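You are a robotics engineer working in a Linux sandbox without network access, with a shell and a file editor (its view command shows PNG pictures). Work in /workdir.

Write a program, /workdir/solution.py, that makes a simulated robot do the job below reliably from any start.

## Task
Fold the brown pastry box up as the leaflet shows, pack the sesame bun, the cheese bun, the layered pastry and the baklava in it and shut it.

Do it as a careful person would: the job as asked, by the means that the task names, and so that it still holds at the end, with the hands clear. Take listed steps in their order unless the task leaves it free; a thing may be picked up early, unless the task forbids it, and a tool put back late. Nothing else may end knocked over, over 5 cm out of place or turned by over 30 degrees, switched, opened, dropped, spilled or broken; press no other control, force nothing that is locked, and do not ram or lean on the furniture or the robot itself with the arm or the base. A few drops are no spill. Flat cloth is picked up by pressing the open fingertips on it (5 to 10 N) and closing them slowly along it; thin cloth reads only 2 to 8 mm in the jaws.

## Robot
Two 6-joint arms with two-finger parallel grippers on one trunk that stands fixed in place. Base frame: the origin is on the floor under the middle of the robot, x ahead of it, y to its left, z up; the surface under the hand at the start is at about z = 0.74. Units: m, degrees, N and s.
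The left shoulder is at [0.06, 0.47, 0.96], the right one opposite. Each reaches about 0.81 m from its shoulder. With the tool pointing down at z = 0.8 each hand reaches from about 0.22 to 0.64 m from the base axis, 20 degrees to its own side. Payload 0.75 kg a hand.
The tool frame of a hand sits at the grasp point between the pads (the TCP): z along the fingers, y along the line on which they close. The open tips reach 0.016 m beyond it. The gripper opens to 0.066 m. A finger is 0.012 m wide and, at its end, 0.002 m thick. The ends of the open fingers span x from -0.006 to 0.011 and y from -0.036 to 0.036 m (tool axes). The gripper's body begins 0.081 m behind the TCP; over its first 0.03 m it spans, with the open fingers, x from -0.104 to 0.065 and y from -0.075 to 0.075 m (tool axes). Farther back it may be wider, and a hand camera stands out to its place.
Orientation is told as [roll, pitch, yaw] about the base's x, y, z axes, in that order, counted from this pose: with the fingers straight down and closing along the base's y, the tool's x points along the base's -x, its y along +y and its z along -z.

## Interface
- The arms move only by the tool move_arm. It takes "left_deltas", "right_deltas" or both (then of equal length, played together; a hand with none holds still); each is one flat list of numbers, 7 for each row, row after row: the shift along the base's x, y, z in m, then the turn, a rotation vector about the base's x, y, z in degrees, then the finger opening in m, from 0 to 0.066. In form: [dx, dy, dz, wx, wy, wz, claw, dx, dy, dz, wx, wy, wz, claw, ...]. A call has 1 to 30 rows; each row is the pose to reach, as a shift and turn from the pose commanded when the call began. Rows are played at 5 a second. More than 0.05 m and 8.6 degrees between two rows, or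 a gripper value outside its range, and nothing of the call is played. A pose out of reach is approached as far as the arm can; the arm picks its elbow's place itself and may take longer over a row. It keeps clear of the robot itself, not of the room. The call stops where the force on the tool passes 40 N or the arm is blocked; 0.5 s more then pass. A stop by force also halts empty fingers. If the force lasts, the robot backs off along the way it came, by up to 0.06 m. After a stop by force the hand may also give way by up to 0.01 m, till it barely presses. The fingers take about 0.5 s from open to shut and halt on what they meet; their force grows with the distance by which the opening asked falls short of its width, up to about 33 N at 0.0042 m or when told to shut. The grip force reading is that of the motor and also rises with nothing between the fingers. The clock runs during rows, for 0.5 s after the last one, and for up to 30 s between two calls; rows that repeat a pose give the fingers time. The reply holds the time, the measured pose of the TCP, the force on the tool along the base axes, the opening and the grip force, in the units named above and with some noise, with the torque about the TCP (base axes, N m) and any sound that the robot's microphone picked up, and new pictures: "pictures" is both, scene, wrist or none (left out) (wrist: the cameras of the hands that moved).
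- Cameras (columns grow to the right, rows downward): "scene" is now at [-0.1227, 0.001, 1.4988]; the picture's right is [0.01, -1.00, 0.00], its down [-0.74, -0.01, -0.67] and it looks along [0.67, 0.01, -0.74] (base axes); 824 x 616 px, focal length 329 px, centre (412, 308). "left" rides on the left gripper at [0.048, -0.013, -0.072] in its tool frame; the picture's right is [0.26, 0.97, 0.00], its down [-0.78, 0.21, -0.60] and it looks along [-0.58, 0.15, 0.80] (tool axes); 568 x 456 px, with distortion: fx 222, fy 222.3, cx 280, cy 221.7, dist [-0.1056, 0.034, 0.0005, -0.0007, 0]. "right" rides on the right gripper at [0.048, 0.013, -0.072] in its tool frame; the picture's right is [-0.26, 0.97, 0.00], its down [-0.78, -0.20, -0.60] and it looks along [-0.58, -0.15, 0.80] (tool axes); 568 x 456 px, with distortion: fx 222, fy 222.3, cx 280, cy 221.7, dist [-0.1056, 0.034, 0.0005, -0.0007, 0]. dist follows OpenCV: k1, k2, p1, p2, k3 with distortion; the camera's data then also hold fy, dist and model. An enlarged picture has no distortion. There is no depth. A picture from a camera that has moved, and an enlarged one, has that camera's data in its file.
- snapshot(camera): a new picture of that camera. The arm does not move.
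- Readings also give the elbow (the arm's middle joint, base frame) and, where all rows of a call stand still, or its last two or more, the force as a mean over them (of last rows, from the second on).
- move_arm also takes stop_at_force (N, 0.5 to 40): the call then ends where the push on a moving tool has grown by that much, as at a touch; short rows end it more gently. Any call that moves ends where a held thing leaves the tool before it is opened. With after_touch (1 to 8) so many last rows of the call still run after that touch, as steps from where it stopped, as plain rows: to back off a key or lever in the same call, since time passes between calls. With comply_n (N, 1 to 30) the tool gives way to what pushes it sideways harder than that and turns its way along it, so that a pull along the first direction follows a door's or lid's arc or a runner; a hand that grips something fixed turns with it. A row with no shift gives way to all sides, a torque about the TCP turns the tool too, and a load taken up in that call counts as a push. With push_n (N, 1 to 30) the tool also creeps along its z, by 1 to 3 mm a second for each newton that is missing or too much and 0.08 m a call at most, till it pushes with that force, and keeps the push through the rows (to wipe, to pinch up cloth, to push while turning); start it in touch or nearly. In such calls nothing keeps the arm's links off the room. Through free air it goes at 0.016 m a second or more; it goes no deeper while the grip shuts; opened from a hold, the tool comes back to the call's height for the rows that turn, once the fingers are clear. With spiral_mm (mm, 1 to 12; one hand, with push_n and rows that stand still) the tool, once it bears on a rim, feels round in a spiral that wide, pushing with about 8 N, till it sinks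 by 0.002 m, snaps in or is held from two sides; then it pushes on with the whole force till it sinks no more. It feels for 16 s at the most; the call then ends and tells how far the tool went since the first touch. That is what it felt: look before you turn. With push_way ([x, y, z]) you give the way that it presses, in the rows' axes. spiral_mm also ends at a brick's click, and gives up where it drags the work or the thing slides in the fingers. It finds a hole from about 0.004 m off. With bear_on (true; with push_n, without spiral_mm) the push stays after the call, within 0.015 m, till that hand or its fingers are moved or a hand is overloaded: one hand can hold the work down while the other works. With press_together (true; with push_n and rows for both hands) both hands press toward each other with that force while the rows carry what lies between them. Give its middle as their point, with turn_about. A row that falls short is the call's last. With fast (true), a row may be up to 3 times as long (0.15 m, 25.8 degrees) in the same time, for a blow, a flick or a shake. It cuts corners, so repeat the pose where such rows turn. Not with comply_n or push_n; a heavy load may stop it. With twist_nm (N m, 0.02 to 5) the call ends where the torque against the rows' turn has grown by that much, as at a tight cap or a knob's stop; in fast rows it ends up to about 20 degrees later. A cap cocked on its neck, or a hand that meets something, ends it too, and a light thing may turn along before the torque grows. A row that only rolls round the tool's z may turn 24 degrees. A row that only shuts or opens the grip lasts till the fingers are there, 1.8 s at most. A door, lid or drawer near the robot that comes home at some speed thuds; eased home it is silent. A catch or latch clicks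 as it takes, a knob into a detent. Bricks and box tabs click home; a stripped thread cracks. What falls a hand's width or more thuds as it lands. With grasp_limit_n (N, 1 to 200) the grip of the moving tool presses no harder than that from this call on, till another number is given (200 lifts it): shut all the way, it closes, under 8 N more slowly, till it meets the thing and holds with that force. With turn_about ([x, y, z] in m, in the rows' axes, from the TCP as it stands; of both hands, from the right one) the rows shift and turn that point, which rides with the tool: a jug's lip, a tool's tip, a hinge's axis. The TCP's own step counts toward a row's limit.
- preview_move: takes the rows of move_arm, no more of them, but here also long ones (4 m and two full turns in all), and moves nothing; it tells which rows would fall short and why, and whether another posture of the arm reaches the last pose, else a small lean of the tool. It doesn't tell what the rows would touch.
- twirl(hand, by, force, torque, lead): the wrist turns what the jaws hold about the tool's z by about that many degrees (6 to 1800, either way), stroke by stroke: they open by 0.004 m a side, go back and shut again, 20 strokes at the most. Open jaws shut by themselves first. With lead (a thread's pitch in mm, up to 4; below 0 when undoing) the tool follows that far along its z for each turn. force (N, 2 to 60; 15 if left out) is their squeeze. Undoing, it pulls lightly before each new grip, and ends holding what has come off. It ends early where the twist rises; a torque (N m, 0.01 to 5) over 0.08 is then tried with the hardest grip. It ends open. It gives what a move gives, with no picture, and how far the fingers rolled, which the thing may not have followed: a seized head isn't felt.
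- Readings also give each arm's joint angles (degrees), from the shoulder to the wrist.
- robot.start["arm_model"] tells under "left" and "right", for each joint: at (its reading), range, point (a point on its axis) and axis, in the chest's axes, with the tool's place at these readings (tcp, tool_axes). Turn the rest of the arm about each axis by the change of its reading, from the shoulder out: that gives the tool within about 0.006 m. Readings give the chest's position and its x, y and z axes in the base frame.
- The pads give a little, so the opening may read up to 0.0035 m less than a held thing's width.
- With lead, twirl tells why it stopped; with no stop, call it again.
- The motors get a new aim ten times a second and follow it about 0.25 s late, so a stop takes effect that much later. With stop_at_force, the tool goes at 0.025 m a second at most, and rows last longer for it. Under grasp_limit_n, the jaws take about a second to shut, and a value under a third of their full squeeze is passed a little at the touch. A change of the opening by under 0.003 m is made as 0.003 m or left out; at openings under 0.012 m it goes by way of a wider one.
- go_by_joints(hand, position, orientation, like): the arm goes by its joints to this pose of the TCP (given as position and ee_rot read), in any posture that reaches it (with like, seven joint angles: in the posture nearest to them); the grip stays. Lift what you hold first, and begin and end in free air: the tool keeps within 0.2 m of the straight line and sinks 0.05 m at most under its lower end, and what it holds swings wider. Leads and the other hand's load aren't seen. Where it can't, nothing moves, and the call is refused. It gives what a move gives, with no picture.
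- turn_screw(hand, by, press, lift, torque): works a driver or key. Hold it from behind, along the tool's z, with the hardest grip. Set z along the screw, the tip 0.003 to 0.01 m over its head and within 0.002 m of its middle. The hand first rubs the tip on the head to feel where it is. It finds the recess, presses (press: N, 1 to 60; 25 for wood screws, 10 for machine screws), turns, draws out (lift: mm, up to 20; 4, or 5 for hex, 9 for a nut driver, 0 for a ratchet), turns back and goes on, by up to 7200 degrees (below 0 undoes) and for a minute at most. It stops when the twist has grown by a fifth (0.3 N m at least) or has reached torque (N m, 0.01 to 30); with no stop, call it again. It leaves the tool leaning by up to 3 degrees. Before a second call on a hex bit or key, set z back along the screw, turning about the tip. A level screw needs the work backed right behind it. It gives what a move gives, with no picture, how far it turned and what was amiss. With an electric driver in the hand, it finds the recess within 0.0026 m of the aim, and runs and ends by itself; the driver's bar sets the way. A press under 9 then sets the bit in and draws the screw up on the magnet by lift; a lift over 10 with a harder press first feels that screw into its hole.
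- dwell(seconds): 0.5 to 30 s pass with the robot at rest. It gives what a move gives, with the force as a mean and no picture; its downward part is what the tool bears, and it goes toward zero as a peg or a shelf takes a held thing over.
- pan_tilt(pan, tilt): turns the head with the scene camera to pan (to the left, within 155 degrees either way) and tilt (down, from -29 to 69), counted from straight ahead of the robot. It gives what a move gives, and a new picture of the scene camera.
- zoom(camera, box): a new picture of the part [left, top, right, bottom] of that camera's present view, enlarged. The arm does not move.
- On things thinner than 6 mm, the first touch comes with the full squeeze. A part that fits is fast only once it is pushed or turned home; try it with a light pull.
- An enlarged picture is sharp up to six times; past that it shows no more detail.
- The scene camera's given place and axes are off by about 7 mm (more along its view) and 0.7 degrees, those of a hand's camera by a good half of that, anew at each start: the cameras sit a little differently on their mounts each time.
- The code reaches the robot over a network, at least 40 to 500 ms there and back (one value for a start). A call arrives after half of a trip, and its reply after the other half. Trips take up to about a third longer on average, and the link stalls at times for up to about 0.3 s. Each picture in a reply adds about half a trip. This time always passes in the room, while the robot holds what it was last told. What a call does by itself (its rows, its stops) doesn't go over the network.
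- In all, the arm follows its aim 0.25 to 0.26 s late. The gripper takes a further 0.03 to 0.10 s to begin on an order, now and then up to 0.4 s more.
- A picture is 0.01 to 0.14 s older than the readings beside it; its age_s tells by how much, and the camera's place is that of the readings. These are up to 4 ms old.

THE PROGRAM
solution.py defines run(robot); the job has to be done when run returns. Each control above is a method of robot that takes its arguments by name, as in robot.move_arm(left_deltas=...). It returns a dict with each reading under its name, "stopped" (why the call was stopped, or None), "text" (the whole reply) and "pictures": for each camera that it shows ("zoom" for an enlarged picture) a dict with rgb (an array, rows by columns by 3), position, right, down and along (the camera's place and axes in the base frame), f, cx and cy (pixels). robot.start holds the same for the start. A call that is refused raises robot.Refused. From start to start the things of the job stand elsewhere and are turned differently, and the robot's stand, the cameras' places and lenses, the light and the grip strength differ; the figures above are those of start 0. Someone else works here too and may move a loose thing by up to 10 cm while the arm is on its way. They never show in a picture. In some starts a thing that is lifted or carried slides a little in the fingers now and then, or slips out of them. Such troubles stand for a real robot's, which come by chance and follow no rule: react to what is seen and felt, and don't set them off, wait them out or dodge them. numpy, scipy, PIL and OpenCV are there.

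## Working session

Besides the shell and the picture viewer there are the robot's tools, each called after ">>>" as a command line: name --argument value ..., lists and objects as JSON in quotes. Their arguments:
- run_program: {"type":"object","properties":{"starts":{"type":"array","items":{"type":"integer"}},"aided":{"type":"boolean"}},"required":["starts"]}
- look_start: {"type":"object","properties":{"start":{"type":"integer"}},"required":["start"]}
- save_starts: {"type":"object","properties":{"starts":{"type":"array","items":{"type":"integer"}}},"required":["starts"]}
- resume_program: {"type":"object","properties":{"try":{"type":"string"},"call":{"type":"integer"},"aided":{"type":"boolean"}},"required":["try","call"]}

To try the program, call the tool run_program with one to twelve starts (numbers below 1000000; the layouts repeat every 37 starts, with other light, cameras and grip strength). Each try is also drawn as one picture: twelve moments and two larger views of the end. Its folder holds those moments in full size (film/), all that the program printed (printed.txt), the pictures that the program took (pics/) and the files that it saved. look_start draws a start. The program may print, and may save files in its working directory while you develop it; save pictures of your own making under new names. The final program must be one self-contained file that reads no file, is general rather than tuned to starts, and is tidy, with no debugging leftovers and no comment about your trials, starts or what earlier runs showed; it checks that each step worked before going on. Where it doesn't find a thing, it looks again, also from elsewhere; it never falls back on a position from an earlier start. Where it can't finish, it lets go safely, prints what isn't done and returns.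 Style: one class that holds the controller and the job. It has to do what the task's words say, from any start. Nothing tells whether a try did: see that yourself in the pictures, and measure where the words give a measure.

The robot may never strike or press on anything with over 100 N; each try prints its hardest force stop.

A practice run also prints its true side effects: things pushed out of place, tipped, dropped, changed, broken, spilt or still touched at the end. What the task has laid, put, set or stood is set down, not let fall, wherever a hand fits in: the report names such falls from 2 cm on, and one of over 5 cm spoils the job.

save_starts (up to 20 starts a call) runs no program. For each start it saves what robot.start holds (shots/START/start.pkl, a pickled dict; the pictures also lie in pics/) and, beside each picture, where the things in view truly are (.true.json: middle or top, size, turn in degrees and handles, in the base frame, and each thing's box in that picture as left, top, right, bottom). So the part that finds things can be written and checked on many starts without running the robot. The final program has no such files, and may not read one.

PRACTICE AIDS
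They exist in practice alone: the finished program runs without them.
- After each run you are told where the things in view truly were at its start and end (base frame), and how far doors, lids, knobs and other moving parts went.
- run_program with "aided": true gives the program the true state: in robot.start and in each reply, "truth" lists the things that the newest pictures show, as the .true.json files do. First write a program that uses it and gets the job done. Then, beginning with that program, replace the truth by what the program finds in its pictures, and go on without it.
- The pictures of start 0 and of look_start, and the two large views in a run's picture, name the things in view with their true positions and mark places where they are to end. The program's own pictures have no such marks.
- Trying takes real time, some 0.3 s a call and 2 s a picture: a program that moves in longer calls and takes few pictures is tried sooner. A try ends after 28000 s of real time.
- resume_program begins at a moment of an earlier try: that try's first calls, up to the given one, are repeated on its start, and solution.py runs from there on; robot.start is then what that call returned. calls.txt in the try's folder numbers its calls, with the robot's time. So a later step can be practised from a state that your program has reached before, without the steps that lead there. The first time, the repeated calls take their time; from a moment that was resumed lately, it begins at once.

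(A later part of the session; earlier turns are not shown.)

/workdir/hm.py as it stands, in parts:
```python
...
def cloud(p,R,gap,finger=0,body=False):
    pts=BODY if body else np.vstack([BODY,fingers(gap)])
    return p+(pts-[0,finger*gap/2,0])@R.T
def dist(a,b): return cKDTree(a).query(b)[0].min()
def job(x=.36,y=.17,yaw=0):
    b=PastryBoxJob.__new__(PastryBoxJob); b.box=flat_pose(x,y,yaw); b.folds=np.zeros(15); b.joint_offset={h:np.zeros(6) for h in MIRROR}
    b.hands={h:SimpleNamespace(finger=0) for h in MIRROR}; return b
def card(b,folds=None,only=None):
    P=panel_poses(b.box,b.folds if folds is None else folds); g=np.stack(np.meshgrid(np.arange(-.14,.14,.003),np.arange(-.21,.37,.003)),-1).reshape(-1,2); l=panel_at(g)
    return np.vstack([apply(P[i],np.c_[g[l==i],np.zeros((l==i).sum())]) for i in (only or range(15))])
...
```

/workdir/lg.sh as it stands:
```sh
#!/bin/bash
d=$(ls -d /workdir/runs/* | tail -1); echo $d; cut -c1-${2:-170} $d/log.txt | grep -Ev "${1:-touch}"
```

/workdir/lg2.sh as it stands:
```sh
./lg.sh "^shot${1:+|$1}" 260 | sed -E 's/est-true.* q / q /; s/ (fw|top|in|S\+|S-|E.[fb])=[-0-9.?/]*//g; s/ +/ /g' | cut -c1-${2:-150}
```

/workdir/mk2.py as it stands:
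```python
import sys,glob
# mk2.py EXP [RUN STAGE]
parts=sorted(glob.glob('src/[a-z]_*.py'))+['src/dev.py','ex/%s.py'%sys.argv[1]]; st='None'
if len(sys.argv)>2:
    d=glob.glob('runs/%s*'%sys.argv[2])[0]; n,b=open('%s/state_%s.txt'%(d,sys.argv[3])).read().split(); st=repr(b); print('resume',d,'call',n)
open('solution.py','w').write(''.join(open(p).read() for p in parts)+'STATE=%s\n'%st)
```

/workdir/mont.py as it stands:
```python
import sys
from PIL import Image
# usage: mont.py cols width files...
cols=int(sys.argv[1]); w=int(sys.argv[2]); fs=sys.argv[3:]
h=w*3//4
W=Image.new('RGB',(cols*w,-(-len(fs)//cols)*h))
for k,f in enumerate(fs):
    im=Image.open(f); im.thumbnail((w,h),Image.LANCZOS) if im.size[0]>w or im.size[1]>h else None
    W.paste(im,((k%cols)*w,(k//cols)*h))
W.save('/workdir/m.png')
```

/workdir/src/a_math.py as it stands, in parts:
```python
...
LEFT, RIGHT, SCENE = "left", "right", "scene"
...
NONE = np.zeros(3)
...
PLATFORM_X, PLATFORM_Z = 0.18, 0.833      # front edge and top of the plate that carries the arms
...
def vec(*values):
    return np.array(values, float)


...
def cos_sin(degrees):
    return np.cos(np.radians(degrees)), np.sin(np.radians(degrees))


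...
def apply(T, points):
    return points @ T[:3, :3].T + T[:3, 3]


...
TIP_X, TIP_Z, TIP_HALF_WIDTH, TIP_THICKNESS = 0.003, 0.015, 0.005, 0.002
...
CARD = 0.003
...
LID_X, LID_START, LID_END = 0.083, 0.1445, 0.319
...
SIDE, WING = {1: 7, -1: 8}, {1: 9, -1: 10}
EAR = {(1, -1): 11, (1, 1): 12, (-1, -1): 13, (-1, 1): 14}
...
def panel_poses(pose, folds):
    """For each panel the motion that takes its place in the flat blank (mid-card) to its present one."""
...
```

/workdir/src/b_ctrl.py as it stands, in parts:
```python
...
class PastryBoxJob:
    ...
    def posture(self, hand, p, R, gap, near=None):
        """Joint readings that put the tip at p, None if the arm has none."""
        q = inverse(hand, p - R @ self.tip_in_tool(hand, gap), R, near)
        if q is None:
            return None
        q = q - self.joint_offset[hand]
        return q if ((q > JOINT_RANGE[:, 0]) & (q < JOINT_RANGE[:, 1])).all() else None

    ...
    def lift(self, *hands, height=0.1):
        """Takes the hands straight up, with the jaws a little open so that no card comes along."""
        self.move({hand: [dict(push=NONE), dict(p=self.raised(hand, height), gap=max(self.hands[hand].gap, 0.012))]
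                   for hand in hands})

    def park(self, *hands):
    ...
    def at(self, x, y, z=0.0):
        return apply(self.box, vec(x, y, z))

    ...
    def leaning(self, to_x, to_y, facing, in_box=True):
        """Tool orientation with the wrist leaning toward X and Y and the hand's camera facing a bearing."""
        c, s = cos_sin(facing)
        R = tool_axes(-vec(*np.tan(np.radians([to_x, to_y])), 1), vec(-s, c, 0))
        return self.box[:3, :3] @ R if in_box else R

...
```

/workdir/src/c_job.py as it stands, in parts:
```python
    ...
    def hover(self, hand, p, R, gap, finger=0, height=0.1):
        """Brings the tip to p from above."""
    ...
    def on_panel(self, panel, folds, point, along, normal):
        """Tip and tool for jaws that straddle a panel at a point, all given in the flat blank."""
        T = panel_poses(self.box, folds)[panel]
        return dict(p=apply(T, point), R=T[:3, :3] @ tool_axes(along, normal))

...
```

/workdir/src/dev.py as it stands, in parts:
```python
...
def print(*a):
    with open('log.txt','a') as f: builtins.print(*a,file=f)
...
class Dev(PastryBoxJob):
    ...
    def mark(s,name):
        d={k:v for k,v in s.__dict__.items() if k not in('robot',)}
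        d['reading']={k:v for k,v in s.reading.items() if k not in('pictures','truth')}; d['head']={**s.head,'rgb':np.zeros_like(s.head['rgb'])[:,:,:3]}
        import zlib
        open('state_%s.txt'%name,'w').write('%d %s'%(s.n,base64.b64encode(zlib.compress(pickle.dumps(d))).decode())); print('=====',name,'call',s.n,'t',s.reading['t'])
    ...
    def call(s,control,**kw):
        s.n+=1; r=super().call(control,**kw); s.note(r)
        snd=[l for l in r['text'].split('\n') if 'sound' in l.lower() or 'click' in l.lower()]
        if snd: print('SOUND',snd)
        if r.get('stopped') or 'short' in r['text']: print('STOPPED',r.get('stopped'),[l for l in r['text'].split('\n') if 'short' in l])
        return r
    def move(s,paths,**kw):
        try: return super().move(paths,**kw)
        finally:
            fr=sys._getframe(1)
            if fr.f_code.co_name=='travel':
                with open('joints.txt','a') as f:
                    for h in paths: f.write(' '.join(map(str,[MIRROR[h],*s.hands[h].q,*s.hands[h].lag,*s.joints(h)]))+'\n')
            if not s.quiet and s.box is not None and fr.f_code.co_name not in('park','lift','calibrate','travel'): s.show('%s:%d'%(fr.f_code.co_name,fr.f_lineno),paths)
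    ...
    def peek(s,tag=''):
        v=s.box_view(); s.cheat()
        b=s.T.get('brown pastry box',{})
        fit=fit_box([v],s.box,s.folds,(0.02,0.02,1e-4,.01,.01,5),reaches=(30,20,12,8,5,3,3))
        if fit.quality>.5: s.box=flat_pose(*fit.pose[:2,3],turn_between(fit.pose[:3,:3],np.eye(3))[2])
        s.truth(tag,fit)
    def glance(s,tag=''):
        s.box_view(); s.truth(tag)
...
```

View /workdir/m.png

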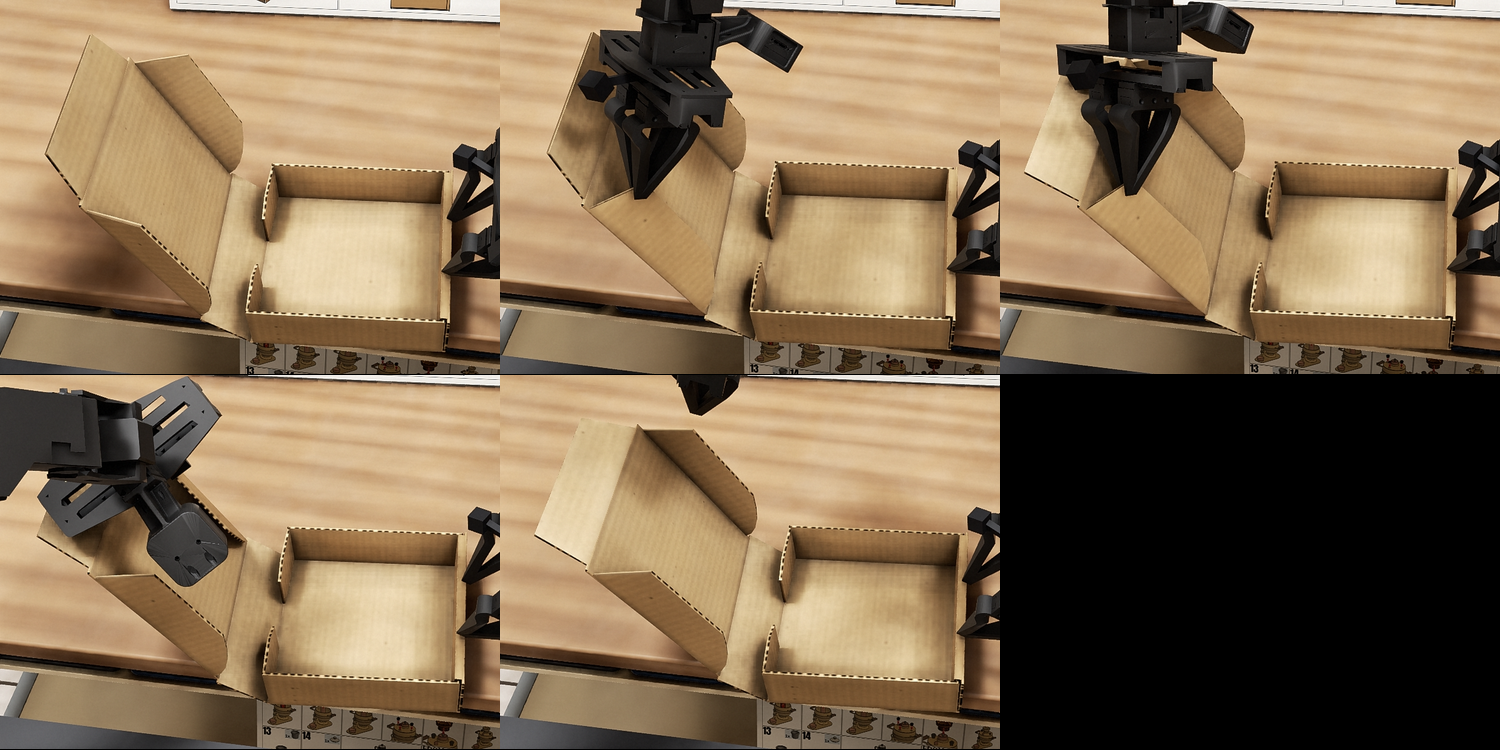

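```bash
cd /workdir; grep -h "> 126\|> 155\|> free" runs/059*/log.txt runs/060*/log.txt | sed -E 's/est-true.* q / q /; s/ (fw|top|in|S\+|S-|E.[fb])=[-0-9.?/]*//g'; cat > t14.py <<'E'
from hm import *
b=job(.361,.124,4); b.folds[[FRONT,TOP,INNER,BACK,LID]]=90,80,99,41,22
for e in (1,-1): b.folds[SIDE[e]]=90; b.folds[WING[e]]=93
for k in EAR.values(): b.folds[k]=90
def fork(angle,t,x0,bw,lid,sg,r0=.028):
    folds=b.folds.copy(); folds[[FLAP,BACK,LID]]=angle,bw,lid; c,s=cos_sin(t)
    return b.on_panel(FLAP,folds,vec(x0,LID_END+r0,0),vec(s,-c,0),sg*Z),folds
hold=cloud(b.at(0,-.087,.056),b.leaning(0,-30,-90),.06)
for t,x0 in ((0,0),(20,-.02),(35,-.04),(45,-.052)):
  for bw,lid in ((41,22),(30,10)):
   for sg in (1,-1):
    out=[];near=None
    for a in (-36,0,60,100,115,125,135):
        g,f=fork(a,t,x0,*((41,22) if a<=0 else (bw,lid)),sg); q=b.posture(LEFT,g['p'],g['R'],0)
        cl=cloud(g['p'],g['R'],.003); ab=cl[cl[:,0]<PLATFORM_X]
        out.append('%d:%s'%(a,'-' if q is None else '%s w%.0f h%.0f p%.0f'%(np.round(np.degrees(q[3:])).astype(int),dist(cl,card(b,f,[9,10,LID,7,8]))*1e3,dist(cl,hold)*1e3,(ab[:,2].min()-PLATFORM_Z)*1e3 if len(ab) else 999) if a>=100 else '%s'%np.round(np.degrees(q[3:])).astype(int)))
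    print(t,bw,lid,sg,*out)
E
python3 t14.py | sed 's/  */ /g; s/\[ /[/g'
```

```text
  > free [251] true [0.362, 0.143, 0.741] 0.0 tilt 0  q 0.54 bw=17? lid=15
  > 126 [247] true [0.361, 0.133, 0.742] 0.0 tilt 0  q 0.38 bw=17? lid=31
  > 155 [249] true [0.361, 0.129, 0.742] 1.0 tilt 0  q 0.29 bw=17? lid=61
  > free [252] true [0.363, 0.121, 0.741] 1.0 tilt 0  q 0.65 bw=44 lid=30
0 41 22 1 -36:[62 79 134] 0:- 60:[-22 94 -130] 100:[-39 119 -123] w27 h61 p999 115:- 125:- 135:-
0 41 22 -1 -36:[63 79 -46] 0:[30 65 -3] 60:[-22 94 49] 100:[-40 119 56] w27 h61 p999 115:- 125:- 135:-
0 30 10 1 -36:[62 79 134] 0:- 60:[-10 66 -149] 100:[-32 92 -123] w27 h164 p999 115:[-37 102 -119] w24 h105 p999 125:[-40 108 -117] w21 h79 p999 135:[-43 114 -115] w17 h79 p999
0 30 10 -1 -36:[63 79 -46] 0:[30 65 -3] 60:[-10 66 31] 100:[-33 92 56] w27 h164 p999 115:[-38 102 61] w24 h105 p999 125:[-41 108 63] w21 h79 p999 135:[-44 114 64] w17 h79 p999
20 41 22 1 -36:[78 66 124] 0:- 60:[-35 82 -118] 100:[-47 108 -119] w25 h77 p999 115:[-52 116 -121] w21 h51 p999 125:[-55 121 -122] w5 h51 p999 135:[-59 126 -124] w1 h51 p999
20 41 22 -1 -36:[78 67 -56] 0:[28 43 3] 60:[-35 82 61] 100:[-48 108 61] w25 h77 p999 115:[-53 116 59] w21 h51 p999 125:[-56 121 57] w5 h51 p999 135:[-60 126 56] w1 h51 p999
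20 30 10 1 -36:[78 66 124] 0:- 60:[-26 50 -130] 100:[-44 81 -111] w25 h172 p121 115:[-47 91 -110] w21 h116 p87 125:[-49 98 -110] w5 h94 p68 135:[-51 104 -110] w1 h94 p63
20 30 10 -1 -36:[78 67 -56] 0:[28 43 3] 60:[-26 50 49] 100:[-44 81 68] w25 h172 p999 115:[-47 92 69] w21 h116 p999 125:[-49 98 70] w5 h94 p999 135:[-52 104 69] w1 h94 p999
35 41 22 1 -36:[95 57 116] 0:[5 24 -145] 60:[-46 78 -105] 100:[-53 101 -113] w4 h125 p93 115:[-57 109 -117] w1 h104 p70 125:[-59 113 -119] w2 h105 p34 135:[-62 117 -122] w1 h105 p-2
35 41 22 -1 -36:[94 58 -64] 0:[8 25 31] 60:[-46 78 74] 100:[-54 102 66] w4 h98 p113 115:[-57 109 62] w1 h71 p70 125:[-60 113 60] w2 h72 p34 135:[-63 117 57] w1 h77 p-2
35 30 10 1 -36:[95 57 116] 0:[5 24 -145] 60:[-47 46 -102] 100:[-53 77 -98] w4 h194 p64 115:[-54 86 -100] w1 h169 p49 125:[-55 92 -102] w2 h152 p39 135:[-56 97 -104] w1 h152 p26
35 30 10 -1 -36:[94 58 -64] 0:[8 25 31] 60:[-47 46 76] 100:[-53 77 81] w4 h192 p123 115:[-54 87 79] w1 h148 p83 125:[-55 92 77] w2 h131 p55 135:[-57 98 75] w1 h130 p26
45 41 22 1 -36:[115 46 109] 0:[-47 24 -85] 60:[-54 77 -95] 100:[-57 98 -109] w1 h156 p85 115:[-60 104 -114] w0 h147 p67 125:[-62 108 -117] w1 h148 p33 135:[-64 112 -121] w0 h148 p-3
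45 41 22 -1 -36:[112 48 -70] 0:[-43 23 89] 60:[-54 77 84] 100:[-58 98 70] w1 h120 p95 115:[-61 105 65] w0 h99 p67 125:[-63 108 62] w1 h100 p33 135:[-65 112 59] w0 h103 p-3
45 30 10 1 -36:[115 46 109] 0:[-47 24 -85] 60:[-62 50 -80] 100:[-59 77 -89] w1 h213 p48 115:[-59 84 -93] w0 h208 p38 125:[-59 89 -96] w1 h197 p32 135:[-60 94 -99] w0 h198 p21
45 30 10 -1 -36:[112 48 -70] 0:[-43 23 89] 60:[-62 50 98] 100:[-59 77 90] w1 h204 p65 115:[-59 85 86] w0 h164 p50 125:[-60 89 83] w1 h150 p39 135:[-60 94 80] w0 h149 p21
```

```bash
cd /workdir; cat > ex/d8.py <<'E'
def on_flap(b,a,bw,lid,depth=0):
    folds=b.folds.copy(); folds[[FLAP,BACK,LID]]=a,bw,lid
    return b.on_panel(FLAP,folds,vec(0,LID_END+.026-depth,0),-Y,-Z)
def experiment(b):
    b.quiet=False
    a0,bw,lid=b.folds[[FLAP,BACK,LID]]
    b.hover(LEFT,**on_flap(b,a0,bw,lid,-.04),gap=0.04,height=0.25)
    b.move({LEFT:[on_flap(b,a0,bw,lid),dict(gap=0.0)]},step=0.02,hold=4,grasp_limit_n=200); b.glance('grip')
    low=lambda a: (np.interp(a,(60,120),(bw,30)),np.interp(a,(60,120),(lid,10)))
    for aa in (np.linspace(a0,60,12)[1:],np.linspace(60,120,8)[1:],(130,140),(146,)):
        b.move({LEFT:[on_flap(b,a,*low(a)) for a in aa]},twist=8.2,hold=2); b.glance(str(aa[-1]))
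    b.move({LEFT:{}},hold=8)
    b.move({LEFT:[on_flap(b,a,*low(a)) for a in np.linspace(146,80,9)[1:]]+[dict(gap=0.03),{},on_flap(b,80,*low(80),-.04)]},twist=8.2); b.peek('off')
    b.lift(LEFT,height=.3); b.park(LEFT); b.peek(); b.mark('pack')
E
python3 mk2.py d8 063 flap
```

```text
resume runs/063_start7 call 330
```

>>> resume_program --try "runs/063_start7" --call 330 --aided true

```text
start 7: the program ran to its end; ended at 718 s after 18 calls; force stops 0; side effects: pastry box roll is still touched; picture: runs/064_start7/film.png
truly, at the start (base frame, m): brown pastry box middle [0.502, 0.209, 0.741], turned 5.0 degrees; sesame bun middle [0.556, -0.139, 0.759], turned 137.0 degrees; brown pastry box inside top [0.502, 0.211, 0.743], turned 5.0 degrees; cheese bun middle [0.425, -0.159, 0.759], turned 137.0 degrees; layered pastry middle [0.496, -0.083, 0.757], turned 137.0 degrees; baklava middle [0.484, -0.215, 0.756], turned 137.0 degrees; brown pastry box left front ear middle [0.401, 0.082, 0.741], turned to -0.0 degrees (shut 90.0, open 0.0); brown pastry box left side middle [0.39, 0.199, 0.741], turned to 0.0 degrees (shut 90.0, open 0.0); brown pastry box front wall middle [0.514, 0.092, 0.741], turned to -0.0 degrees (shut 90.0, open 0.0); brown pastry box wall top middle [0.517, 0.062, 0.741], turned to -0.0 degrees (shut 90.0, open 0.0); brown pastry box inner wall middle [0.519, 0.033, 0.741], turned to -0.0 degrees (shut 90.0, open 0.0); brown pastry box left back ear middle [0.379, 0.316, 0.741], turned to 0.0 degrees (shut 90.0, open 0.0); pastry pan middle [0.49, -0.149, 0.744], turned 137.0 degrees; brown pastry box back wall middle [0.491, 0.327, 0.741], turned to -0.0 degrees (shut 90.0, open 0.0); brown pastry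 box right front ear middle [0.626, 0.103, 0.741], turned to -0.0 degrees (shut 90.0, open 0.0); brown pastry box right side middle [0.615, 0.22, 0.741], turned to 0.0 degrees (shut 90.0, open 0.0)
truly, at the end (base frame, m): brown pastry box middle [0.36, 0.125, 0.742], turned 4.0 degrees; sesame bun middle [0.556, -0.139, 0.759], turned 137.0 degrees; brown pastry box inside top [0.36, 0.127, 0.743], turned 4.0 degrees; cheese bun middle [0.425, -0.159, 0.759], turned 137.0 degrees; layered pastry middle [0.496, -0.083, 0.757], turned 137.0 degrees; baklava middle [0.484, -0.215, 0.756], turned 137.0 degrees; brown pastry box wall top middle [0.367, 0.037, 0.795], turned to 80.6 degrees (shut 90.0, open 0.0); brown pastry box front wall middle [0.367, 0.033, 0.768], turned to 89.6 degrees (shut 90.0, open 0.0); brown pastry box inner wall middle [0.367, 0.041, 0.769], turned to 98.5 degrees (shut 90.0, open 0.0); brown pastry box left front ear middle [0.31, 0.032, 0.768], turned to 89.6 degrees (shut 90.0, open 0.0); brown pastry box lid flap middle [0.343, 0.345, 0.926], turned to 82.4 degrees (shut 90.0, open 0.0); brown pastry box left side middle [0.274, 0.118, 0.768], turned to 90.3 degrees (shut 90.0, open 0.0); brown pastry box right side middle [0.446, 0.132, 0.768], turned to 90.0 degrees (shut 90.0, open 0.0); brown pastry box left back ear middle [0.297, 0.209, 0.768], turned to 88.9 degrees (shut 90.0, open 0.0); brown pastry box right back ear middle [0.41, 0.218, 0.768], turned to 87.9 degrees (shut 90.0, open 0.0); brown pastry box lid middle [0.346, 0.311, 0.841], turned to 21.4 degrees (shut 90.0, open 0.0)
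truly, parts that move: brown pastry box left front ear turns from 90 (shut) to 0 (open) degrees: -0 at the start, -0 to 89.6 on the way, 89.6 at the end; brown pastry box left side turns from 90 (shut) to 0 (open) degrees: 0 at the start, 0 to 90.4 on the way, 90.3 at the end; brown pastry box front wall turns from 90 (shut) to 0 (open) degrees: -0 at the start, -0 to 90 on the way, 89.6 at the end; brown pastry box wall top turns from 90 (shut) to 0 (open) degrees: -0 at the start, -0 to 80.6 on the way, 80.6 at the end; brown pastry box inner wall turns from 90 (shut) to 0 (open) degrees: -0 at the start, -0 to 98.6 on the way, 98.5 at the end; brown pastry box left back ear turns from 90 (shut) to 0 (open) degrees: 0 at the start, 0 to 89 on the way, 88.9 at the end; brown pastry box back wall turns from 90 (shut) to 0 (open) degrees: -0 at the start, -0 to 41.3 on the way, 23.2 at the end; brown pastry box right front ear turns from 90 (shut) to 0 (open) degrees: -0 at the start, -0 to -0 on the way, -0 at the end
```

```bash
cd /workdir; ./lg2.sh 'xhover'
```

```text
/workdir/runs/064_start7
[332] hover:747 l B [ -1.1 268.3 217.2] err [-1.1 -1.2 -4.7] F [ 0.6 -0.3 1.6] g 39.8 q [-20 3 129 53 85 -41]
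[333] experiment:1105 l B [ 0.4 234.6 203.1] err [ 0.4 0.6 -0.4] F [-0.1 -0.3 2. ] g 1.8 q [-14 4 132 58 79 -43]
 > grip [334] true [0.361, 0.124, 0.741] 4.0 tilt 0 est-true [ 1. -3.1] 3.3 bw=41? lid=23/22 flap=-36/-36 W+=92 W-=93
[335] experiment:1108 l B [ -0.9 194.9 214.4] err [-0.9 -1.8 1.1] F [-1.9 2.2 -2.2] g 1.8 q [ 43 12 98 -26 95 52]
 > 60.0 [336] true [0.36, 0.124, 0.742] 5.0 tilt 0 est-true [ 2. -3.1] 3.3 bw=41? lid=27/22 flap=56/-36 W+=92 W-=93
[337] experiment:1108 l B [ -2.3 245. 148.9] err [-2.3 -1.6 -0.2] F [ 0.6 -2.6 0.2] g 1.8 q [ 47 34 101 -43 106 65]
 > 120.0 [338] true [0.36, 0.125, 0.742] 5.0 tilt 0 est-true [ 2. -4.1] 3.3 bw=23/41 lid=18/22 flap=116/-36 W+=92 W-=93
[339] experiment:1108 l B [ -0.9 242.6 139.8] err [-0.9 -2.5 -0.4] F [-3.1 1.8 1.3] g 1.8 q [ 48 47 96 -50 118 68]
 > 140 [340] true [0.36, 0.125, 0.742] 4.0 tilt 0 est-true [ 2. -4.1] 3.3 bw=23?/41 lid=18/22 flap=136/-36 W+=92 W-=93
[341] experiment:1108 l B [ -0.7 242. 137.5] err [-0.7 -3.2 0.1] F [-1.3 1.6 1. ] g 1.8 q [ 48 51 94 -52 122 68]
 > 146 [342] true [0.36, 0.125, 0.742] 4.0 tilt 0 est-true [ 2. -4.1] 3.3 bw=23/41 lid=19/22 flap=142/-36 W+=92 W-=93
[343] experiment:1109 l B [ -0.4 241.9 137.5] err [-0.4 -3.3 0.1] F [-1.3 0.7 1.6] g 1.8 q [ 48 51 94 -52 122 68]
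[344] experiment:1110 l B [ 0.4 187.2 225.1] err [0.4 1.1 1.6] F [-2.8 3.7 0. ] g 29.9 q [ 47 19 92 -33 105 55]
 > off [345] true [0.36, 0.125, 0.742] 4.0 tilt 0 q 0.45 bw=23 lid=21 flap=82 W+=92 W-=93
 > [348] true [0.36, 0.125, 0.742] 4.0 tilt 0 q 0.51 bw=23? lid=21 flap=82 W+=92? W-=93?
===== pack call 348 t 717.6
```

```bash
cd /workdir; cat > ex/d9.py <<'E'
def on_lid(b,bw,lid,d,lean,off=0):
    folds=b.folds.copy(); folds[[BACK,LID]]=bw,lid
    T=panel_poses(b.box,folds)[LID]; R=b.leaning(0,lean,90)
    return dict(p=apply(T,vec(0,LID_START+d,-CARD/2-off-TIP_HALF_WIDTH*abs(R[:,0]@T[:3,2]))),R=R)
def on_flap(b,lid,a,r,off=0):
    folds=b.folds.copy(); folds[[BACK,LID,FLAP]]=90,lid,a
    T=panel_poses(b.box,folds)[FLAP]; R=b.leaning(0,-50,-90)
    return dict(p=apply(T,vec(0,LID_END+r,-CARD/2-off-TIP_HALF_WIDTH*abs(R[:,0]@T[:3,2]))),R=R)
def experiment(b):
    b.quiet=False
    b.move({RIGHT:[dict(push=NONE),dict(p=b.at(0,-.09,.075)),dict(p=b.at(0,-.115,.06),R=b.leaning(0,-50,-90),gap=.05),dict(p=b.at(0,-.112,.03)),dict(p=b.at(0,-.0975,.03))]},step=.015,hold=1)
    bw,lid=b.folds[[BACK,LID]]
    s=on_lid(b,bw,lid,.15,60,.02); out=s['p']-.05*s['R'][:,2]
    b.hover(LEFT,out,s['R'],.04,0,height=.2)
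    b.move({LEFT:[s]})
    for path in (((bw,lid,.14,60),(45,25,.12,50),(58,30,.09,40)),((68,32,.06,32),(78,32,.035,25)),((90,30,.03,20),),((90,42,.035,15),),((90,50,.05,15),),((90,60,.09,15),),((90,68,.12,15),)):
        b.move({LEFT:[on_lid(b,*p) for p in path]},step=.02,hold=1,pictures='wrist'); b.glance(str(path[-1]))
    b.mark('tuck')
    b.move({RIGHT:[dict(p=b.at(0,-.115,.035)),dict(p=b.at(0,-.125,.08)),on_flap(b,68,82,.034,.008)]},step=.02,hold=1); b.glance('ready')
    b.move({RIGHT:[on_flap(b,68,a,.034) for a in (82,92,102,112)]},step=.008,hold=1); b.glance('pushed')
    b.move({LEFT:[on_lid(b,90,l,.12,15) for l in (72,76)],RIGHT:[on_flap(b,72,112,.034),on_flap(b,76,112,.027)]},step=.005,hold=1); b.glance('76')
    b.move({LEFT:on_lid(b,90,80,.12,15)},step=.005,hold=1); b.glance('80')
    b.move({RIGHT:[dict(p=b.at(0,-.11,.075)),dict(p=b.at(0,-.15,.12))]}); b.glance('left alone')
    b.move({LEFT:[on_lid(b,90,l,.12,15) for l in (85,90)]+[dict(push=-6*Z)]},step=.005,hold=3); b.glance('pressed')
    b.lift(LEFT); b.peek('free')
    for k in range(3):
        b.call('dwell',seconds=5); b.glance()
    b.mark('shut')
E
python3 mk2.py d9 064 pack
```

```text
resume runs/064_start7 call 348
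```

>>> resume_program --try "runs/064_start7" --call 348 --aided true

```text
start 7: the program ran to its end; ended at 776 s after 38 calls; force stops 0; side effects: pastry box lid is still touched; picture: runs/065_start7/film.png
truly, at the start (base frame, m): brown pastry box middle [0.502, 0.209, 0.741], turned 5.0 degrees; sesame bun middle [0.556, -0.139, 0.759], turned 137.0 degrees; brown pastry box inside top [0.502, 0.211, 0.743], turned 5.0 degrees; cheese bun middle [0.425, -0.159, 0.759], turned 137.0 degrees; layered pastry middle [0.496, -0.083, 0.757], turned 137.0 degrees; baklava middle [0.484, -0.215, 0.756], turned 137.0 degrees; brown pastry box left front ear middle [0.401, 0.082, 0.741], turned to -0.0 degrees (shut 90.0, open 0.0); brown pastry box left side middle [0.39, 0.199, 0.741], turned to 0.0 degrees (shut 90.0, open 0.0); brown pastry box front wall middle [0.514, 0.092, 0.741], turned to -0.0 degrees (shut 90.0, open 0.0); brown pastry box wall top middle [0.517, 0.062, 0.741], turned to -0.0 degrees (shut 90.0, open 0.0); brown pastry box inner wall middle [0.519, 0.033, 0.741], turned to -0.0 degrees (shut 90.0, open 0.0); brown pastry box left back ear middle [0.379, 0.316, 0.741], turned to 0.0 degrees (shut 90.0, open 0.0); pastry pan middle [0.49, -0.149, 0.744], turned 137.0 degrees; brown pastry box back wall middle [0.491, 0.327, 0.741], turned to -0.0 degrees (shut 90.0, open 0.0); brown pastry box right front ear middle [0.626, 0.103, 0.741], turned to -0.0 degrees (shut 90.0, open 0.0); brown pastry box right side middle [0.615, 0.22, 0.741], turned to 0.0 degrees (shut 90.0, open 0.0)
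truly, at the end (base frame, m): brown pastry box middle [0.359, 0.128, 0.742], turned 5.0 degrees; cheese bun middle [0.425, -0.159, 0.759], turned 137.0 degrees; layered pastry middle [0.496, -0.083, 0.757], turned 137.0 degrees; baklava middle [0.484, -0.215, 0.756], turned 137.0 degrees; brown pastry box lid flap middle [0.366, 0.053, 0.842], turned to 82.2 degrees (shut 90.0, open 0.0); brown pastry box lid middle [0.358, 0.144, 0.828], turned to 72.0 degrees (shut 90.0, open 0.0); brown pastry box wall top middle [0.367, 0.04, 0.795], turned to 80.6 degrees (shut 90.0, open 0.0); brown pastry box right lid wing middle [0.44, 0.14, 0.81], turned to 92.3 degrees (shut 90.0, open 0.0); brown pastry box left lid wing middle [0.278, 0.126, 0.81], turned to 92.8 degrees (shut 90.0, open 0.0); brown pastry box inner wall middle [0.367, 0.044, 0.769], turned to 98.5 degrees (shut 90.0, open 0.0); brown pastry box front wall middle [0.367, 0.036, 0.768], turned to 89.5 degrees (shut 90.0, open 0.0); brown pastry box left front ear middle [0.31, 0.035, 0.768], turned to 89.6 degrees (shut 90.0, open 0.0); brown pastry box right side middle [0.445, 0.135, 0.768], turned to 90.0 degrees (shut 90.0, open 0.0); brown pastry box left side middle [0.273, 0.12, 0.768], turned to 90.3 degrees (shut 90.0, open 0.0); brown pastry box back wall middle [0.351, 0.221, 0.768], turned to 85.3 degrees (shut 90.0, open 0.0); brown pastry box left back ear middle [0.295, 0.211, 0.768], turned to 89.4 degrees (shut 90.0, open 0.0)
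truly, parts that move: brown pastry box left front ear turns from 90 (shut) to 0 (open) degrees: -0 at the start, -0 to 89.6 on the way, 89.6 at the end; brown pastry box left side turns from 90 (shut) to 0 (open) degrees: 0 at the start, 0 to 90.3 on the way, 90.3 at the end; brown pastry box front wall turns from 90 (shut) to 0 (open) degrees: -0 at the start, -0 to 89.7 on the way, 89.5 at the end; brown pastry box wall top turns from 90 (shut) to 0 (open) degrees: -0 at the start, -0 to 80.6 on the way, 80.6 at the end; brown pastry box inner wall turns from 90 (shut) to 0 (open) degrees: -0 at the start, -0 to 98.5 on the way, 98.5 at the end; brown pastry box left back ear turns from 90 (shut) to 0 (open) degrees: 0 at the start, 0 to 90 on the way, 89.4 at the end; brown pastry box back wall turns from 90 (shut) to 0 (open) degrees: -0 at the start, -0 to 90.5 on the way, 85.3 at the end; brown pastry box right front ear turns from 90 (shut) to 0 (open) degrees: -0 at the start, -0 to -0 on the way, -0 at the end
```

```bash
cd /workdir; ./lg2.sh 'xhover'
```

```text
/workdir/runs/065_start7
[349] experiment:1108 r B [ -0.9 -95.9 30.7] err [-0.9 1.6 0.7] F [-3.6 -4.5 2.2] g 49.7 q [48 46 93 81 33 62]
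[351] hover:747 l B [ -2.9 307.8 129.3] err [-2.9 -1. -4.7] F [-0.5 0.3 1.7] g 39.8 q [-27 18 130 49 78 34]
[352] experiment:1112 l B [ 1.1 264.6 110. ] err [ 1.1 -0.9 1.1] F [0.4 1.1 2.3] g 39.8 q [-19 20 133 57 72 30]
[353] experiment:1114 l B [ 3.3 126.6 139.9] err [ 3.3 -1.5 3.7] F [-2.8 1.1 0.3] g 39.8 q [ 17 5 130 54 47 69]
 > (58, 30, 0.09, 40) [354] true [0.36, 0.128, 0.742] 5.0 tilt 0 est-true [ 2.1 -6.3] 3.3 bw=57/23 lid=35/21 flap=82 W+=92 W-=93
[355] experiment:1114 l B [ 4.1 92.6 93.1] err [ 4.1 -2.7 5.1] F [-2.8 1.5 2.1] g 39.8 q [ 30 13 123 34 36 95]
 > (78, 32, 0.035, 25) [356] true [0.36, 0.128, 0.741] 5.0 tilt 0 est-true [ 2.1 -6.3] 3.3 bw=74/23 lid=47/21 flap=82 W+=92 W-=93
[357] experiment:1114 l B [ 3.8 78. 88.8] err [ 3.8 -2.5 6. ] F [-3. 3.4 1.1] g 39.8 q [ 34 15 119 24 37 108]
 > (90, 30, 0.03, 20) [358] true [0.36, 0.128, 0.741] 5.0 tilt 0 est-true [ 2.1 -6.3] 3.3 bw=84/23 lid=48/21 flap=82? W+=92 W-=93
[359] experiment:1114 l B [ 3.5 68.4 88.7] err [ 3.5 -2.8 5.4] F [-2.1 2.4 1.1] g 39.8 q [ 38 16 115 14 40 120]
 > (90, 42, 0.035, 15) [360] true [0.359, 0.128, 0.741] 5.0 tilt 0 est-true [ 3.1 -6.3] 3.3 bw=89/23 lid=48/21 flap=82? W+=92 W-=93
[361] experiment:1114 l B [ 3.6 54.2 94.8] err [ 3.6 -1.3 5.3] F [-3.7 3.7 1.2] g 39.8 q [ 40 17 112 13 42 123]
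 > (90, 50, 0.05, 15) [362] true [0.359, 0.128, 0.742] 5.0 tilt 0 est-true [ 3.1 -6.3] 3.3 bw=90/23 lid=50/21 flap=82? W+=92 W-=93
[363] experiment:1114 l B [ 3.3 13.3 108.6] err [ 3.3 -1.7 6.6] F [-2.7 3.9 0.5] g 39.8 q [ 44 20 105 10 46 130]
 > (90, 60, 0.09, 15) [364] true [0.359, 0.128, 0.742] 5.0 tilt 0 est-true [ 3.1 -6.3] 3.3 bw=90/23 lid=58/21 flap=82/82 W+=92 W-=93
[365] experiment:1114 l B [ 3.1 -21. 109.1] err [ 3.1 -2. 7.7] F [-2.8 4.6 1. ] g 39.8 q [ 47 23 99 9 47 134]
 > (90, 68, 0.12, 15) [366] true [0.359, 0.128, 0.742] 5.0 tilt 0 est-true [ 3.1 -6.3] 3.3 bw=90/23 lid=66/21 flap=82/82 W+=92 W-=93
===== tuck call 366 t 741.4
[367] experiment:1116 r B [ -1.9 -95.5 95.9] err [-1.9 0.8 0.2] F [-3.7 -3.1 1.7] g 49.7 q [48 37 94 70 34 75]
 > ready [368] true [0.359, 0.127, 0.741] 5.0 tilt 0 est-true [ 3.1 -5.3] 3.3 bw=90/23 lid=66/21 flap=82/82 W+=92 W-=93
[369] experiment:1117 r B [ 2.4 -77. 85.8] err [ 2.4 -2. -0.1] F [-3. -5.2 1. ] g 49.7 q [49 41 89 69 33 78]
 > pushed [370] true [0.359, 0.127, 0.741] 5.0 tilt 0 est-true [ 3.1 -5.3] 3.3 bw=90/23 lid=66/21 flap=105/82 W+=92 W-=93
[371] experiment:1118 l B [ 3.7 -28.2 94. ] err [ 3.7 -3.7 8.9] F [-1.5 3.5 1.7] g 39.8 q [ 48 26 98 10 45 134]
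[371] experiment:1118 r B [ 0.2 -77.4 70.3] err [0.2 1.8 1. ] F [0.3 1.6 0.7] g 49.7 q [50 42 90 72 32 74]
 > 76 [372] true [0.359, 0.129, 0.741] 5.0 tilt 0 est-true [ 3.1 -7.3] 3.3 bw=90/23 lid=73/21 flap=104/82 W+=92 W-=93
[373] experiment:1119 l B [ 3.8 -30. 86.3] err [ 3.8 -3.7 9.1] F [-2.6 3.7 2.2] g 39.8 q [ 48 27 98 10 44 134]
 > 80 [374] true [0.359, 0.13, 0.741] 5.0 tilt 0 est-true [ 3.1 -8.3] 3.3 bw=90?/23 lid=77/21 flap=101/82 W+=92 W-=93
[375] experiment:1120 r B [ 0.1 -148.6 123. ] err [0.1 1.4 3. ] F [ 3.3 3.1 -2.4] g 49.7 q [ 43 29 102 69 38 72]
 > left alone [376] true [0.359, 0.13, 0.741] 5.0 tilt 0 est-true [ 3.1 -8.3] 3.3 bw=90?/23 lid=77/21 flap=97/82 W+=92 W-=93
[377] experiment:1121 l B [ 0.9 -31.2 58.6] err [ 0.9 -2.7 1.3] F [-0.4 0.7 1.9] g 39.8 q [ 48 30 98 11 41 133]
 > pressed [378] true [0.359, 0.13, 0.741] 5.0 tilt 0 est-true [ 3.1 -8.3] 3.3 bw=90/23 lid=90/21 flap=91/82 W+=92 W-=93
 > free [380] true [0.359, 0.128, 0.741] 5.0 tilt 0 q 0.59 bw=86 lid=73 flap=82 W+=92 W-=93
 > [382] true [0.359, 0.128, 0.742] 5.0 tilt 0 est-true [ 0.7 -3. ] 4.4 bw=86? lid=73/73 flap=82/82 W+=92 W-=93
 > [384] true [0.359, 0.128, 0.742] 5.0 tilt 0 est-true [ 0.7 -3. ] 4.4 bw=86? lid=72/73 flap=82/82 W+=92 W-=93
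 > [386] true [0.359, 0.128, 0.742] 5.0 tilt 0 est-true [ 0.7 -3. ] 4.4 bw=86? lid=72/73 flap=82/82 W+=92 W-=93
===== shut call 386 t 775.4
```

```bash
cd /workdir
python3 - <<'E'
s=open('ex/d9.py').read()
head=s[:s.index('def experiment')]
open('ex/d10.py','w').write(head+'''def experiment(b):
    b.quiet=False
    b.move({RIGHT:[dict(p=b.at(0,-.115,.035)),dict(p=b.at(0,-.125,.08)),on_flap(b,68,82,.034,.008)]},step=.02,hold=1)
    b.move({RIGHT:[on_flap(b,68,a,.034) for a in (82,92,102,112)],LEFT:on_lid(b,90,68,.15,15)},step=.008,hold=1)
    b.move({LEFT:[on_lid(b,90,l,.15,15) for l in (72,76,81)],RIGHT:[on_flap(b,72,112,.034),on_flap(b,76,112,.027)]},step=.005,hold=1); b.glance('81')
    b.move({RIGHT:[dict(p=b.at(0,-.11,.075)),dict(p=b.at(0,-.15,.12))]})
    b.move({LEFT:[on_lid(b,90,l,.165,15) for l in (85,90)]+[dict(push=-6*Z)]},step=.005,hold=3); b.glance('pressed')
    b.mark('pressed')
    for f in (12,20,28):
        b.move({LEFT:dict(push=-f*Z)},hold=5); b.glance('pressed %d'%f)
    b.move({LEFT:{}},hold=25)
    b.move({LEFT:[dict(push=NONE),dict(p=b.at(0,-.07,.064))]},step=.002,hold=2); b.glance('eased')
    b.move({LEFT:[dict(p=b.at(0,-.07,.075))]},step=.002,hold=2); b.glance('eased')
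    b.lift(LEFT,height=.25); b.peek('free')
    for k in range(2):
        b.call('dwell',seconds=5); b.glance()
''')
E
python3 mk2.py d10 065 tuck
```

```text
resume runs/065_start7 call 366
```

>>> resume_program --try "runs/065_start7" --call 366 --aided true

```text
start 7: the program ran to its end; ended at 788 s after 24 calls; force stops 0; side effects: none; picture: runs/066_start7/film.png
truly, at the start (base frame, m): brown pastry box middle [0.502, 0.209, 0.741], turned 5.0 degrees; sesame bun middle [0.556, -0.139, 0.759], turned 137.0 degrees; brown pastry box inside top [0.502, 0.211, 0.743], turned 5.0 degrees; cheese bun middle [0.425, -0.159, 0.759], turned 137.0 degrees; layered pastry middle [0.496, -0.083, 0.757], turned 137.0 degrees; baklava middle [0.484, -0.215, 0.756], turned 137.0 degrees; brown pastry box left front ear middle [0.401, 0.082, 0.741], turned to -0.0 degrees (shut 90.0, open 0.0); brown pastry box left side middle [0.39, 0.199, 0.741], turned to 0.0 degrees (shut 90.0, open 0.0); brown pastry box front wall middle [0.514, 0.092, 0.741], turned to -0.0 degrees (shut 90.0, open 0.0); brown pastry box wall top middle [0.517, 0.062, 0.741], turned to -0.0 degrees (shut 90.0, open 0.0); brown pastry box inner wall middle [0.519, 0.033, 0.741], turned to -0.0 degrees (shut 90.0, open 0.0); brown pastry box left back ear middle [0.379, 0.316, 0.741], turned to 0.0 degrees (shut 90.0, open 0.0); pastry pan middle [0.49, -0.149, 0.744], turned 137.0 degrees; brown pastry box back wall middle [0.491, 0.327, 0.741], turned to -0.0 degrees (shut 90.0, open 0.0); brown pastry box right front ear middle [0.626, 0.103, 0.741], turned to -0.0 degrees (shut 90.0, open 0.0); brown pastry box right side middle [0.615, 0.22, 0.741], turned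 to 0.0 degrees (shut 90.0, open 0.0)
truly, at the end (base frame, m): brown pastry box middle [0.355, 0.124, 0.741], turned 4.0 degrees; cheese bun middle [0.425, -0.159, 0.759], turned 137.0 degrees; layered pastry middle [0.496, -0.083, 0.757], turned 137.0 degrees; baklava middle [0.484, -0.215, 0.756], turned 137.0 degrees; brown pastry box wall top middle [0.36, 0.035, 0.794], turned to 93.7 degrees (shut 90.0, open 0.0); brown pastry box front wall middle [0.361, 0.032, 0.768], turned to 89.5 degrees (shut 90.0, open 0.0); brown pastry box inner wall middle [0.36, 0.039, 0.768], turned to 85.5 degrees (shut 90.0, open 0.0); brown pastry box lid flap middle [0.36, 0.044, 0.77], turned to 86.5 degrees (shut 90.0, open 0.0); brown pastry box left front ear middle [0.303, 0.032, 0.768], turned to 89.6 degrees (shut 90.0, open 0.0); brown pastry box lid middle [0.354, 0.131, 0.793], turned to 93.3 degrees (shut 90.0, open 0.0); pastry pan middle [0.49, -0.149, 0.744], turned 137.0 degrees; brown pastry box right lid wing middle [0.435, 0.133, 0.772], turned to 92.3 degrees (shut 90.0, open 0.0); brown pastry box right side middle [0.441, 0.129, 0.768], turned to 90.0 degrees (shut 90.0, open 0.0); brown pastry box left lid wing middle [0.274, 0.122, 0.772], turned to 92.7 degrees (shut 90.0, open 0.0); brown pastry box left side middle [0.269, 0.118, 0.768], turned to 90.3 degrees (shut 90.0, open 0.0); brown pastry box back wall middle [0.349, 0.216, 0.768], turned to 87.7 degrees (shut 90.0, open 0.0)
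truly, parts that move: brown pastry box left front ear turns from 90 (shut) to 0 (open) degrees: -0 at the start, -0 to 89.6 on the way, 89.6 at the end; brown pastry box left side turns from 90 (shut) to 0 (open) degrees: 0 at the start, 0 to 90.3 on the way, 90.3 at the end; brown pastry box front wall turns from 90 (shut) to 0 (open) degrees: -0 at the start, -0 to 89.6 on the way, 89.5 at the end; brown pastry box wall top turns from 90 (shut) to 0 (open) degrees: -0 at the start, -0 to 95 on the way, 93.7 at the end; brown pastry box inner wall turns from 90 (shut) to 0 (open) degrees: -0 at the start, -0 to 98.5 on the way, 85.5 at the end; brown pastry box left back ear turns from 90 (shut) to 0 (open) degrees: 0 at the start, 0 to 90 on the way, 90 at the end; brown pastry box back wall turns from 90 (shut) to 0 (open) degrees: -0 at the start, -0 to 90.5 on the way, 87.7 at the end; brown pastry box right front ear turns from 90 (shut) to 0 (open) degrees: -0 at the start, -0 to -0 on the way, -0 at the end
```

```bash
cd /workdir; ./lg2.sh 'xhover'
```

```text
/workdir/runs/066_start7
[367] experiment:1108 r B [ -1.9 -95.5 95.9] err [-1.9 0.8 0.3] F [-3.4 -4.5 -0.1] g 49.7 q [48 37 93 70 34 75]
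[368] experiment:1109 r B [ 1.6 -75.7 86.4] err [ 1.6 -0.7 0.5] F [-3.1 -5. 1.5] g 49.7 q [50 41 89 69 33 79]
[368] experiment:1109 l B [ 2.8 -49.6 120.6] err [ 2.8 -2.8 8. ] F [-2.7 4.1 0.7] g 39.8 q [ 49 26 92 8 51 138]
[369] experiment:1110 l B [ 4.2 -64.1 100.5] err [ 4.2 -7.7 20.6] F [-4.7 7.1 12.5] g 40.5 q [ 50 29 90 9 48 138]
[369] experiment:1110 r B [ 5.7 -82.6 68.8] err [ 5.7 -3.4 -0.4] F [ 1.1 -3. 1. ] g 49.7 q [49 42 90 73 32 74]
 > 81 [370] true [0.36, 0.133, 0.748] 5.0 tilt 4 est-true [ 2.1 -11.3] 3.3 bw=90/23 lid=75/21 flap=95/82 W+=92 W-=93
[371] experiment:1111 r B [ -0.3 -148.8 123.3] err [-0.3 1.2 3.3] F [ 3. 3.1 -2.8] g 49.7 q [ 43 29 103 70 37 72]
[372] experiment:1112 l B [ 5.1 -98.9 102. ] err [ 5.1 -25.4 44.7] F [-3.2 -0. 27.7] g 39.8 q [ 52 32 87 10 45 139]
 > pressed [373] true [0.361, 0.125, 0.779] 5.0 tilt 24 est-true [ 1.1 -3.3] 3.3 bw=90/23 lid=75/21 flap=96/82 W+=92 W-=93
===== pressed call 373 t 754.1
[374] experiment:1115 l B [ -3.9 -79.3 59.5] err [-3.9 -5.8 2.2] F [-0.2 1. -1.3] g 39.8 q [ 52 35 88 9 46 138]
 > pressed 12 [375] true [0.355, 0.124, 0.742] 4.0 tilt 0 est-true [ 7.1 -2.3] 3.3 bw=90/23 lid=92/21 flap=87/82 W+=92 W-=93/93
[376] experiment:1115 l B [ -4.9 -74. 51.6] err [-4.9 -0.5 -5.7] F [ 1.2 -1.6 14.7] g 39.8 q [ 52 36 89 9 45 138]
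 > pressed 20 [377] true [0.355, 0.124, 0.741] 4.0 tilt 0 est-true [ 7.1 -2.3] 3.3 bw=90/23 lid=92/21 flap=87/82 W+=92 W-=93/93
[378] experiment:1115 l B [ -4.8 -73.7 51.5] err [-4.8 -0.2 -5.8] F [ 1.4 -2.1 23.4] g 39.8 q [ 52 36 89 9 45 138]
 > pressed 28 [379] true [0.355, 0.124, 0.741] 4.0 tilt 0 est-true [ 7.1 -2.3] 3.3 bw=90/23 lid=92/21 flap=86/82 W+=92 W-=93/93
[380] experiment:1116 l B [ -4.8 -73.6 51.5] err [-4.8 -0.1 -5.8] F [ 0.8 -1.7 22.1] g 39.8 q [ 52 36 89 8 45 138]
[381] experiment:1117 l B [ -0.9 -75.8 73.6] err [-0.9 -5.8 9.6] F [ 2.5 -6. -2.6] g 39.8 q [ 52 33 89 8 46 138]
 > eased [382] true [0.355, 0.124, 0.741] 4.0 tilt 0 est-true [ 7.1 -2.3] 3.3 bw=88/23 lid=93/21 flap=86/82 W+=92 W-=93/93
[383] experiment:1118 l B [ -0.5 -74. 84.3] err [-0.5 -4. 9.3] F [ 0.3 0.4 -3.2] g 39.8 q [ 52 32 88 8 48 139]
 > eased [384] true [0.355, 0.124, 0.741] 4.0 tilt 0 est-true [ 7.1 -2.3] 3.3 bw=88/23 lid=93/21 flap=86/82 W+=92 W-=93/93
 > free [386] true [0.355, 0.124, 0.741] 4.0 tilt 0 q 0.77 bw=88 lid=93 flap=86 W+=92 W-=93
 > [388] true [0.355, 0.124, 0.741] 4.0 tilt 0 est-true [ 1.9 -3. ] 2.8 bw=88? lid=93 flap=86 W+=92 W-=93
 > [390] true [0.355, 0.124, 0.741] 4.0 tilt 0 est-true [ 1.9 -3. ] 2.8 bw=88? lid=93 flap=86 W+=92 W-=93
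```

```bash
cd /workdir; grep -c SOUND runs/066*/log.txt; cd runs/066*/pics; ls *.png | tr '\n' ' '; python3 ../../../mont.py 3 520 $(ls *zoom.png | sed -n '1p;2p;3p;5p;7p;8p')
```

```text
0
435_zoom.png 439_zoom.png 442_zoom.png 445_zoom.png 447_zoom.png 449_zoom.png 452_zoom.png 454_zoom.png 456_zoom.png 458_zoom.png 460_zoom.png 
```

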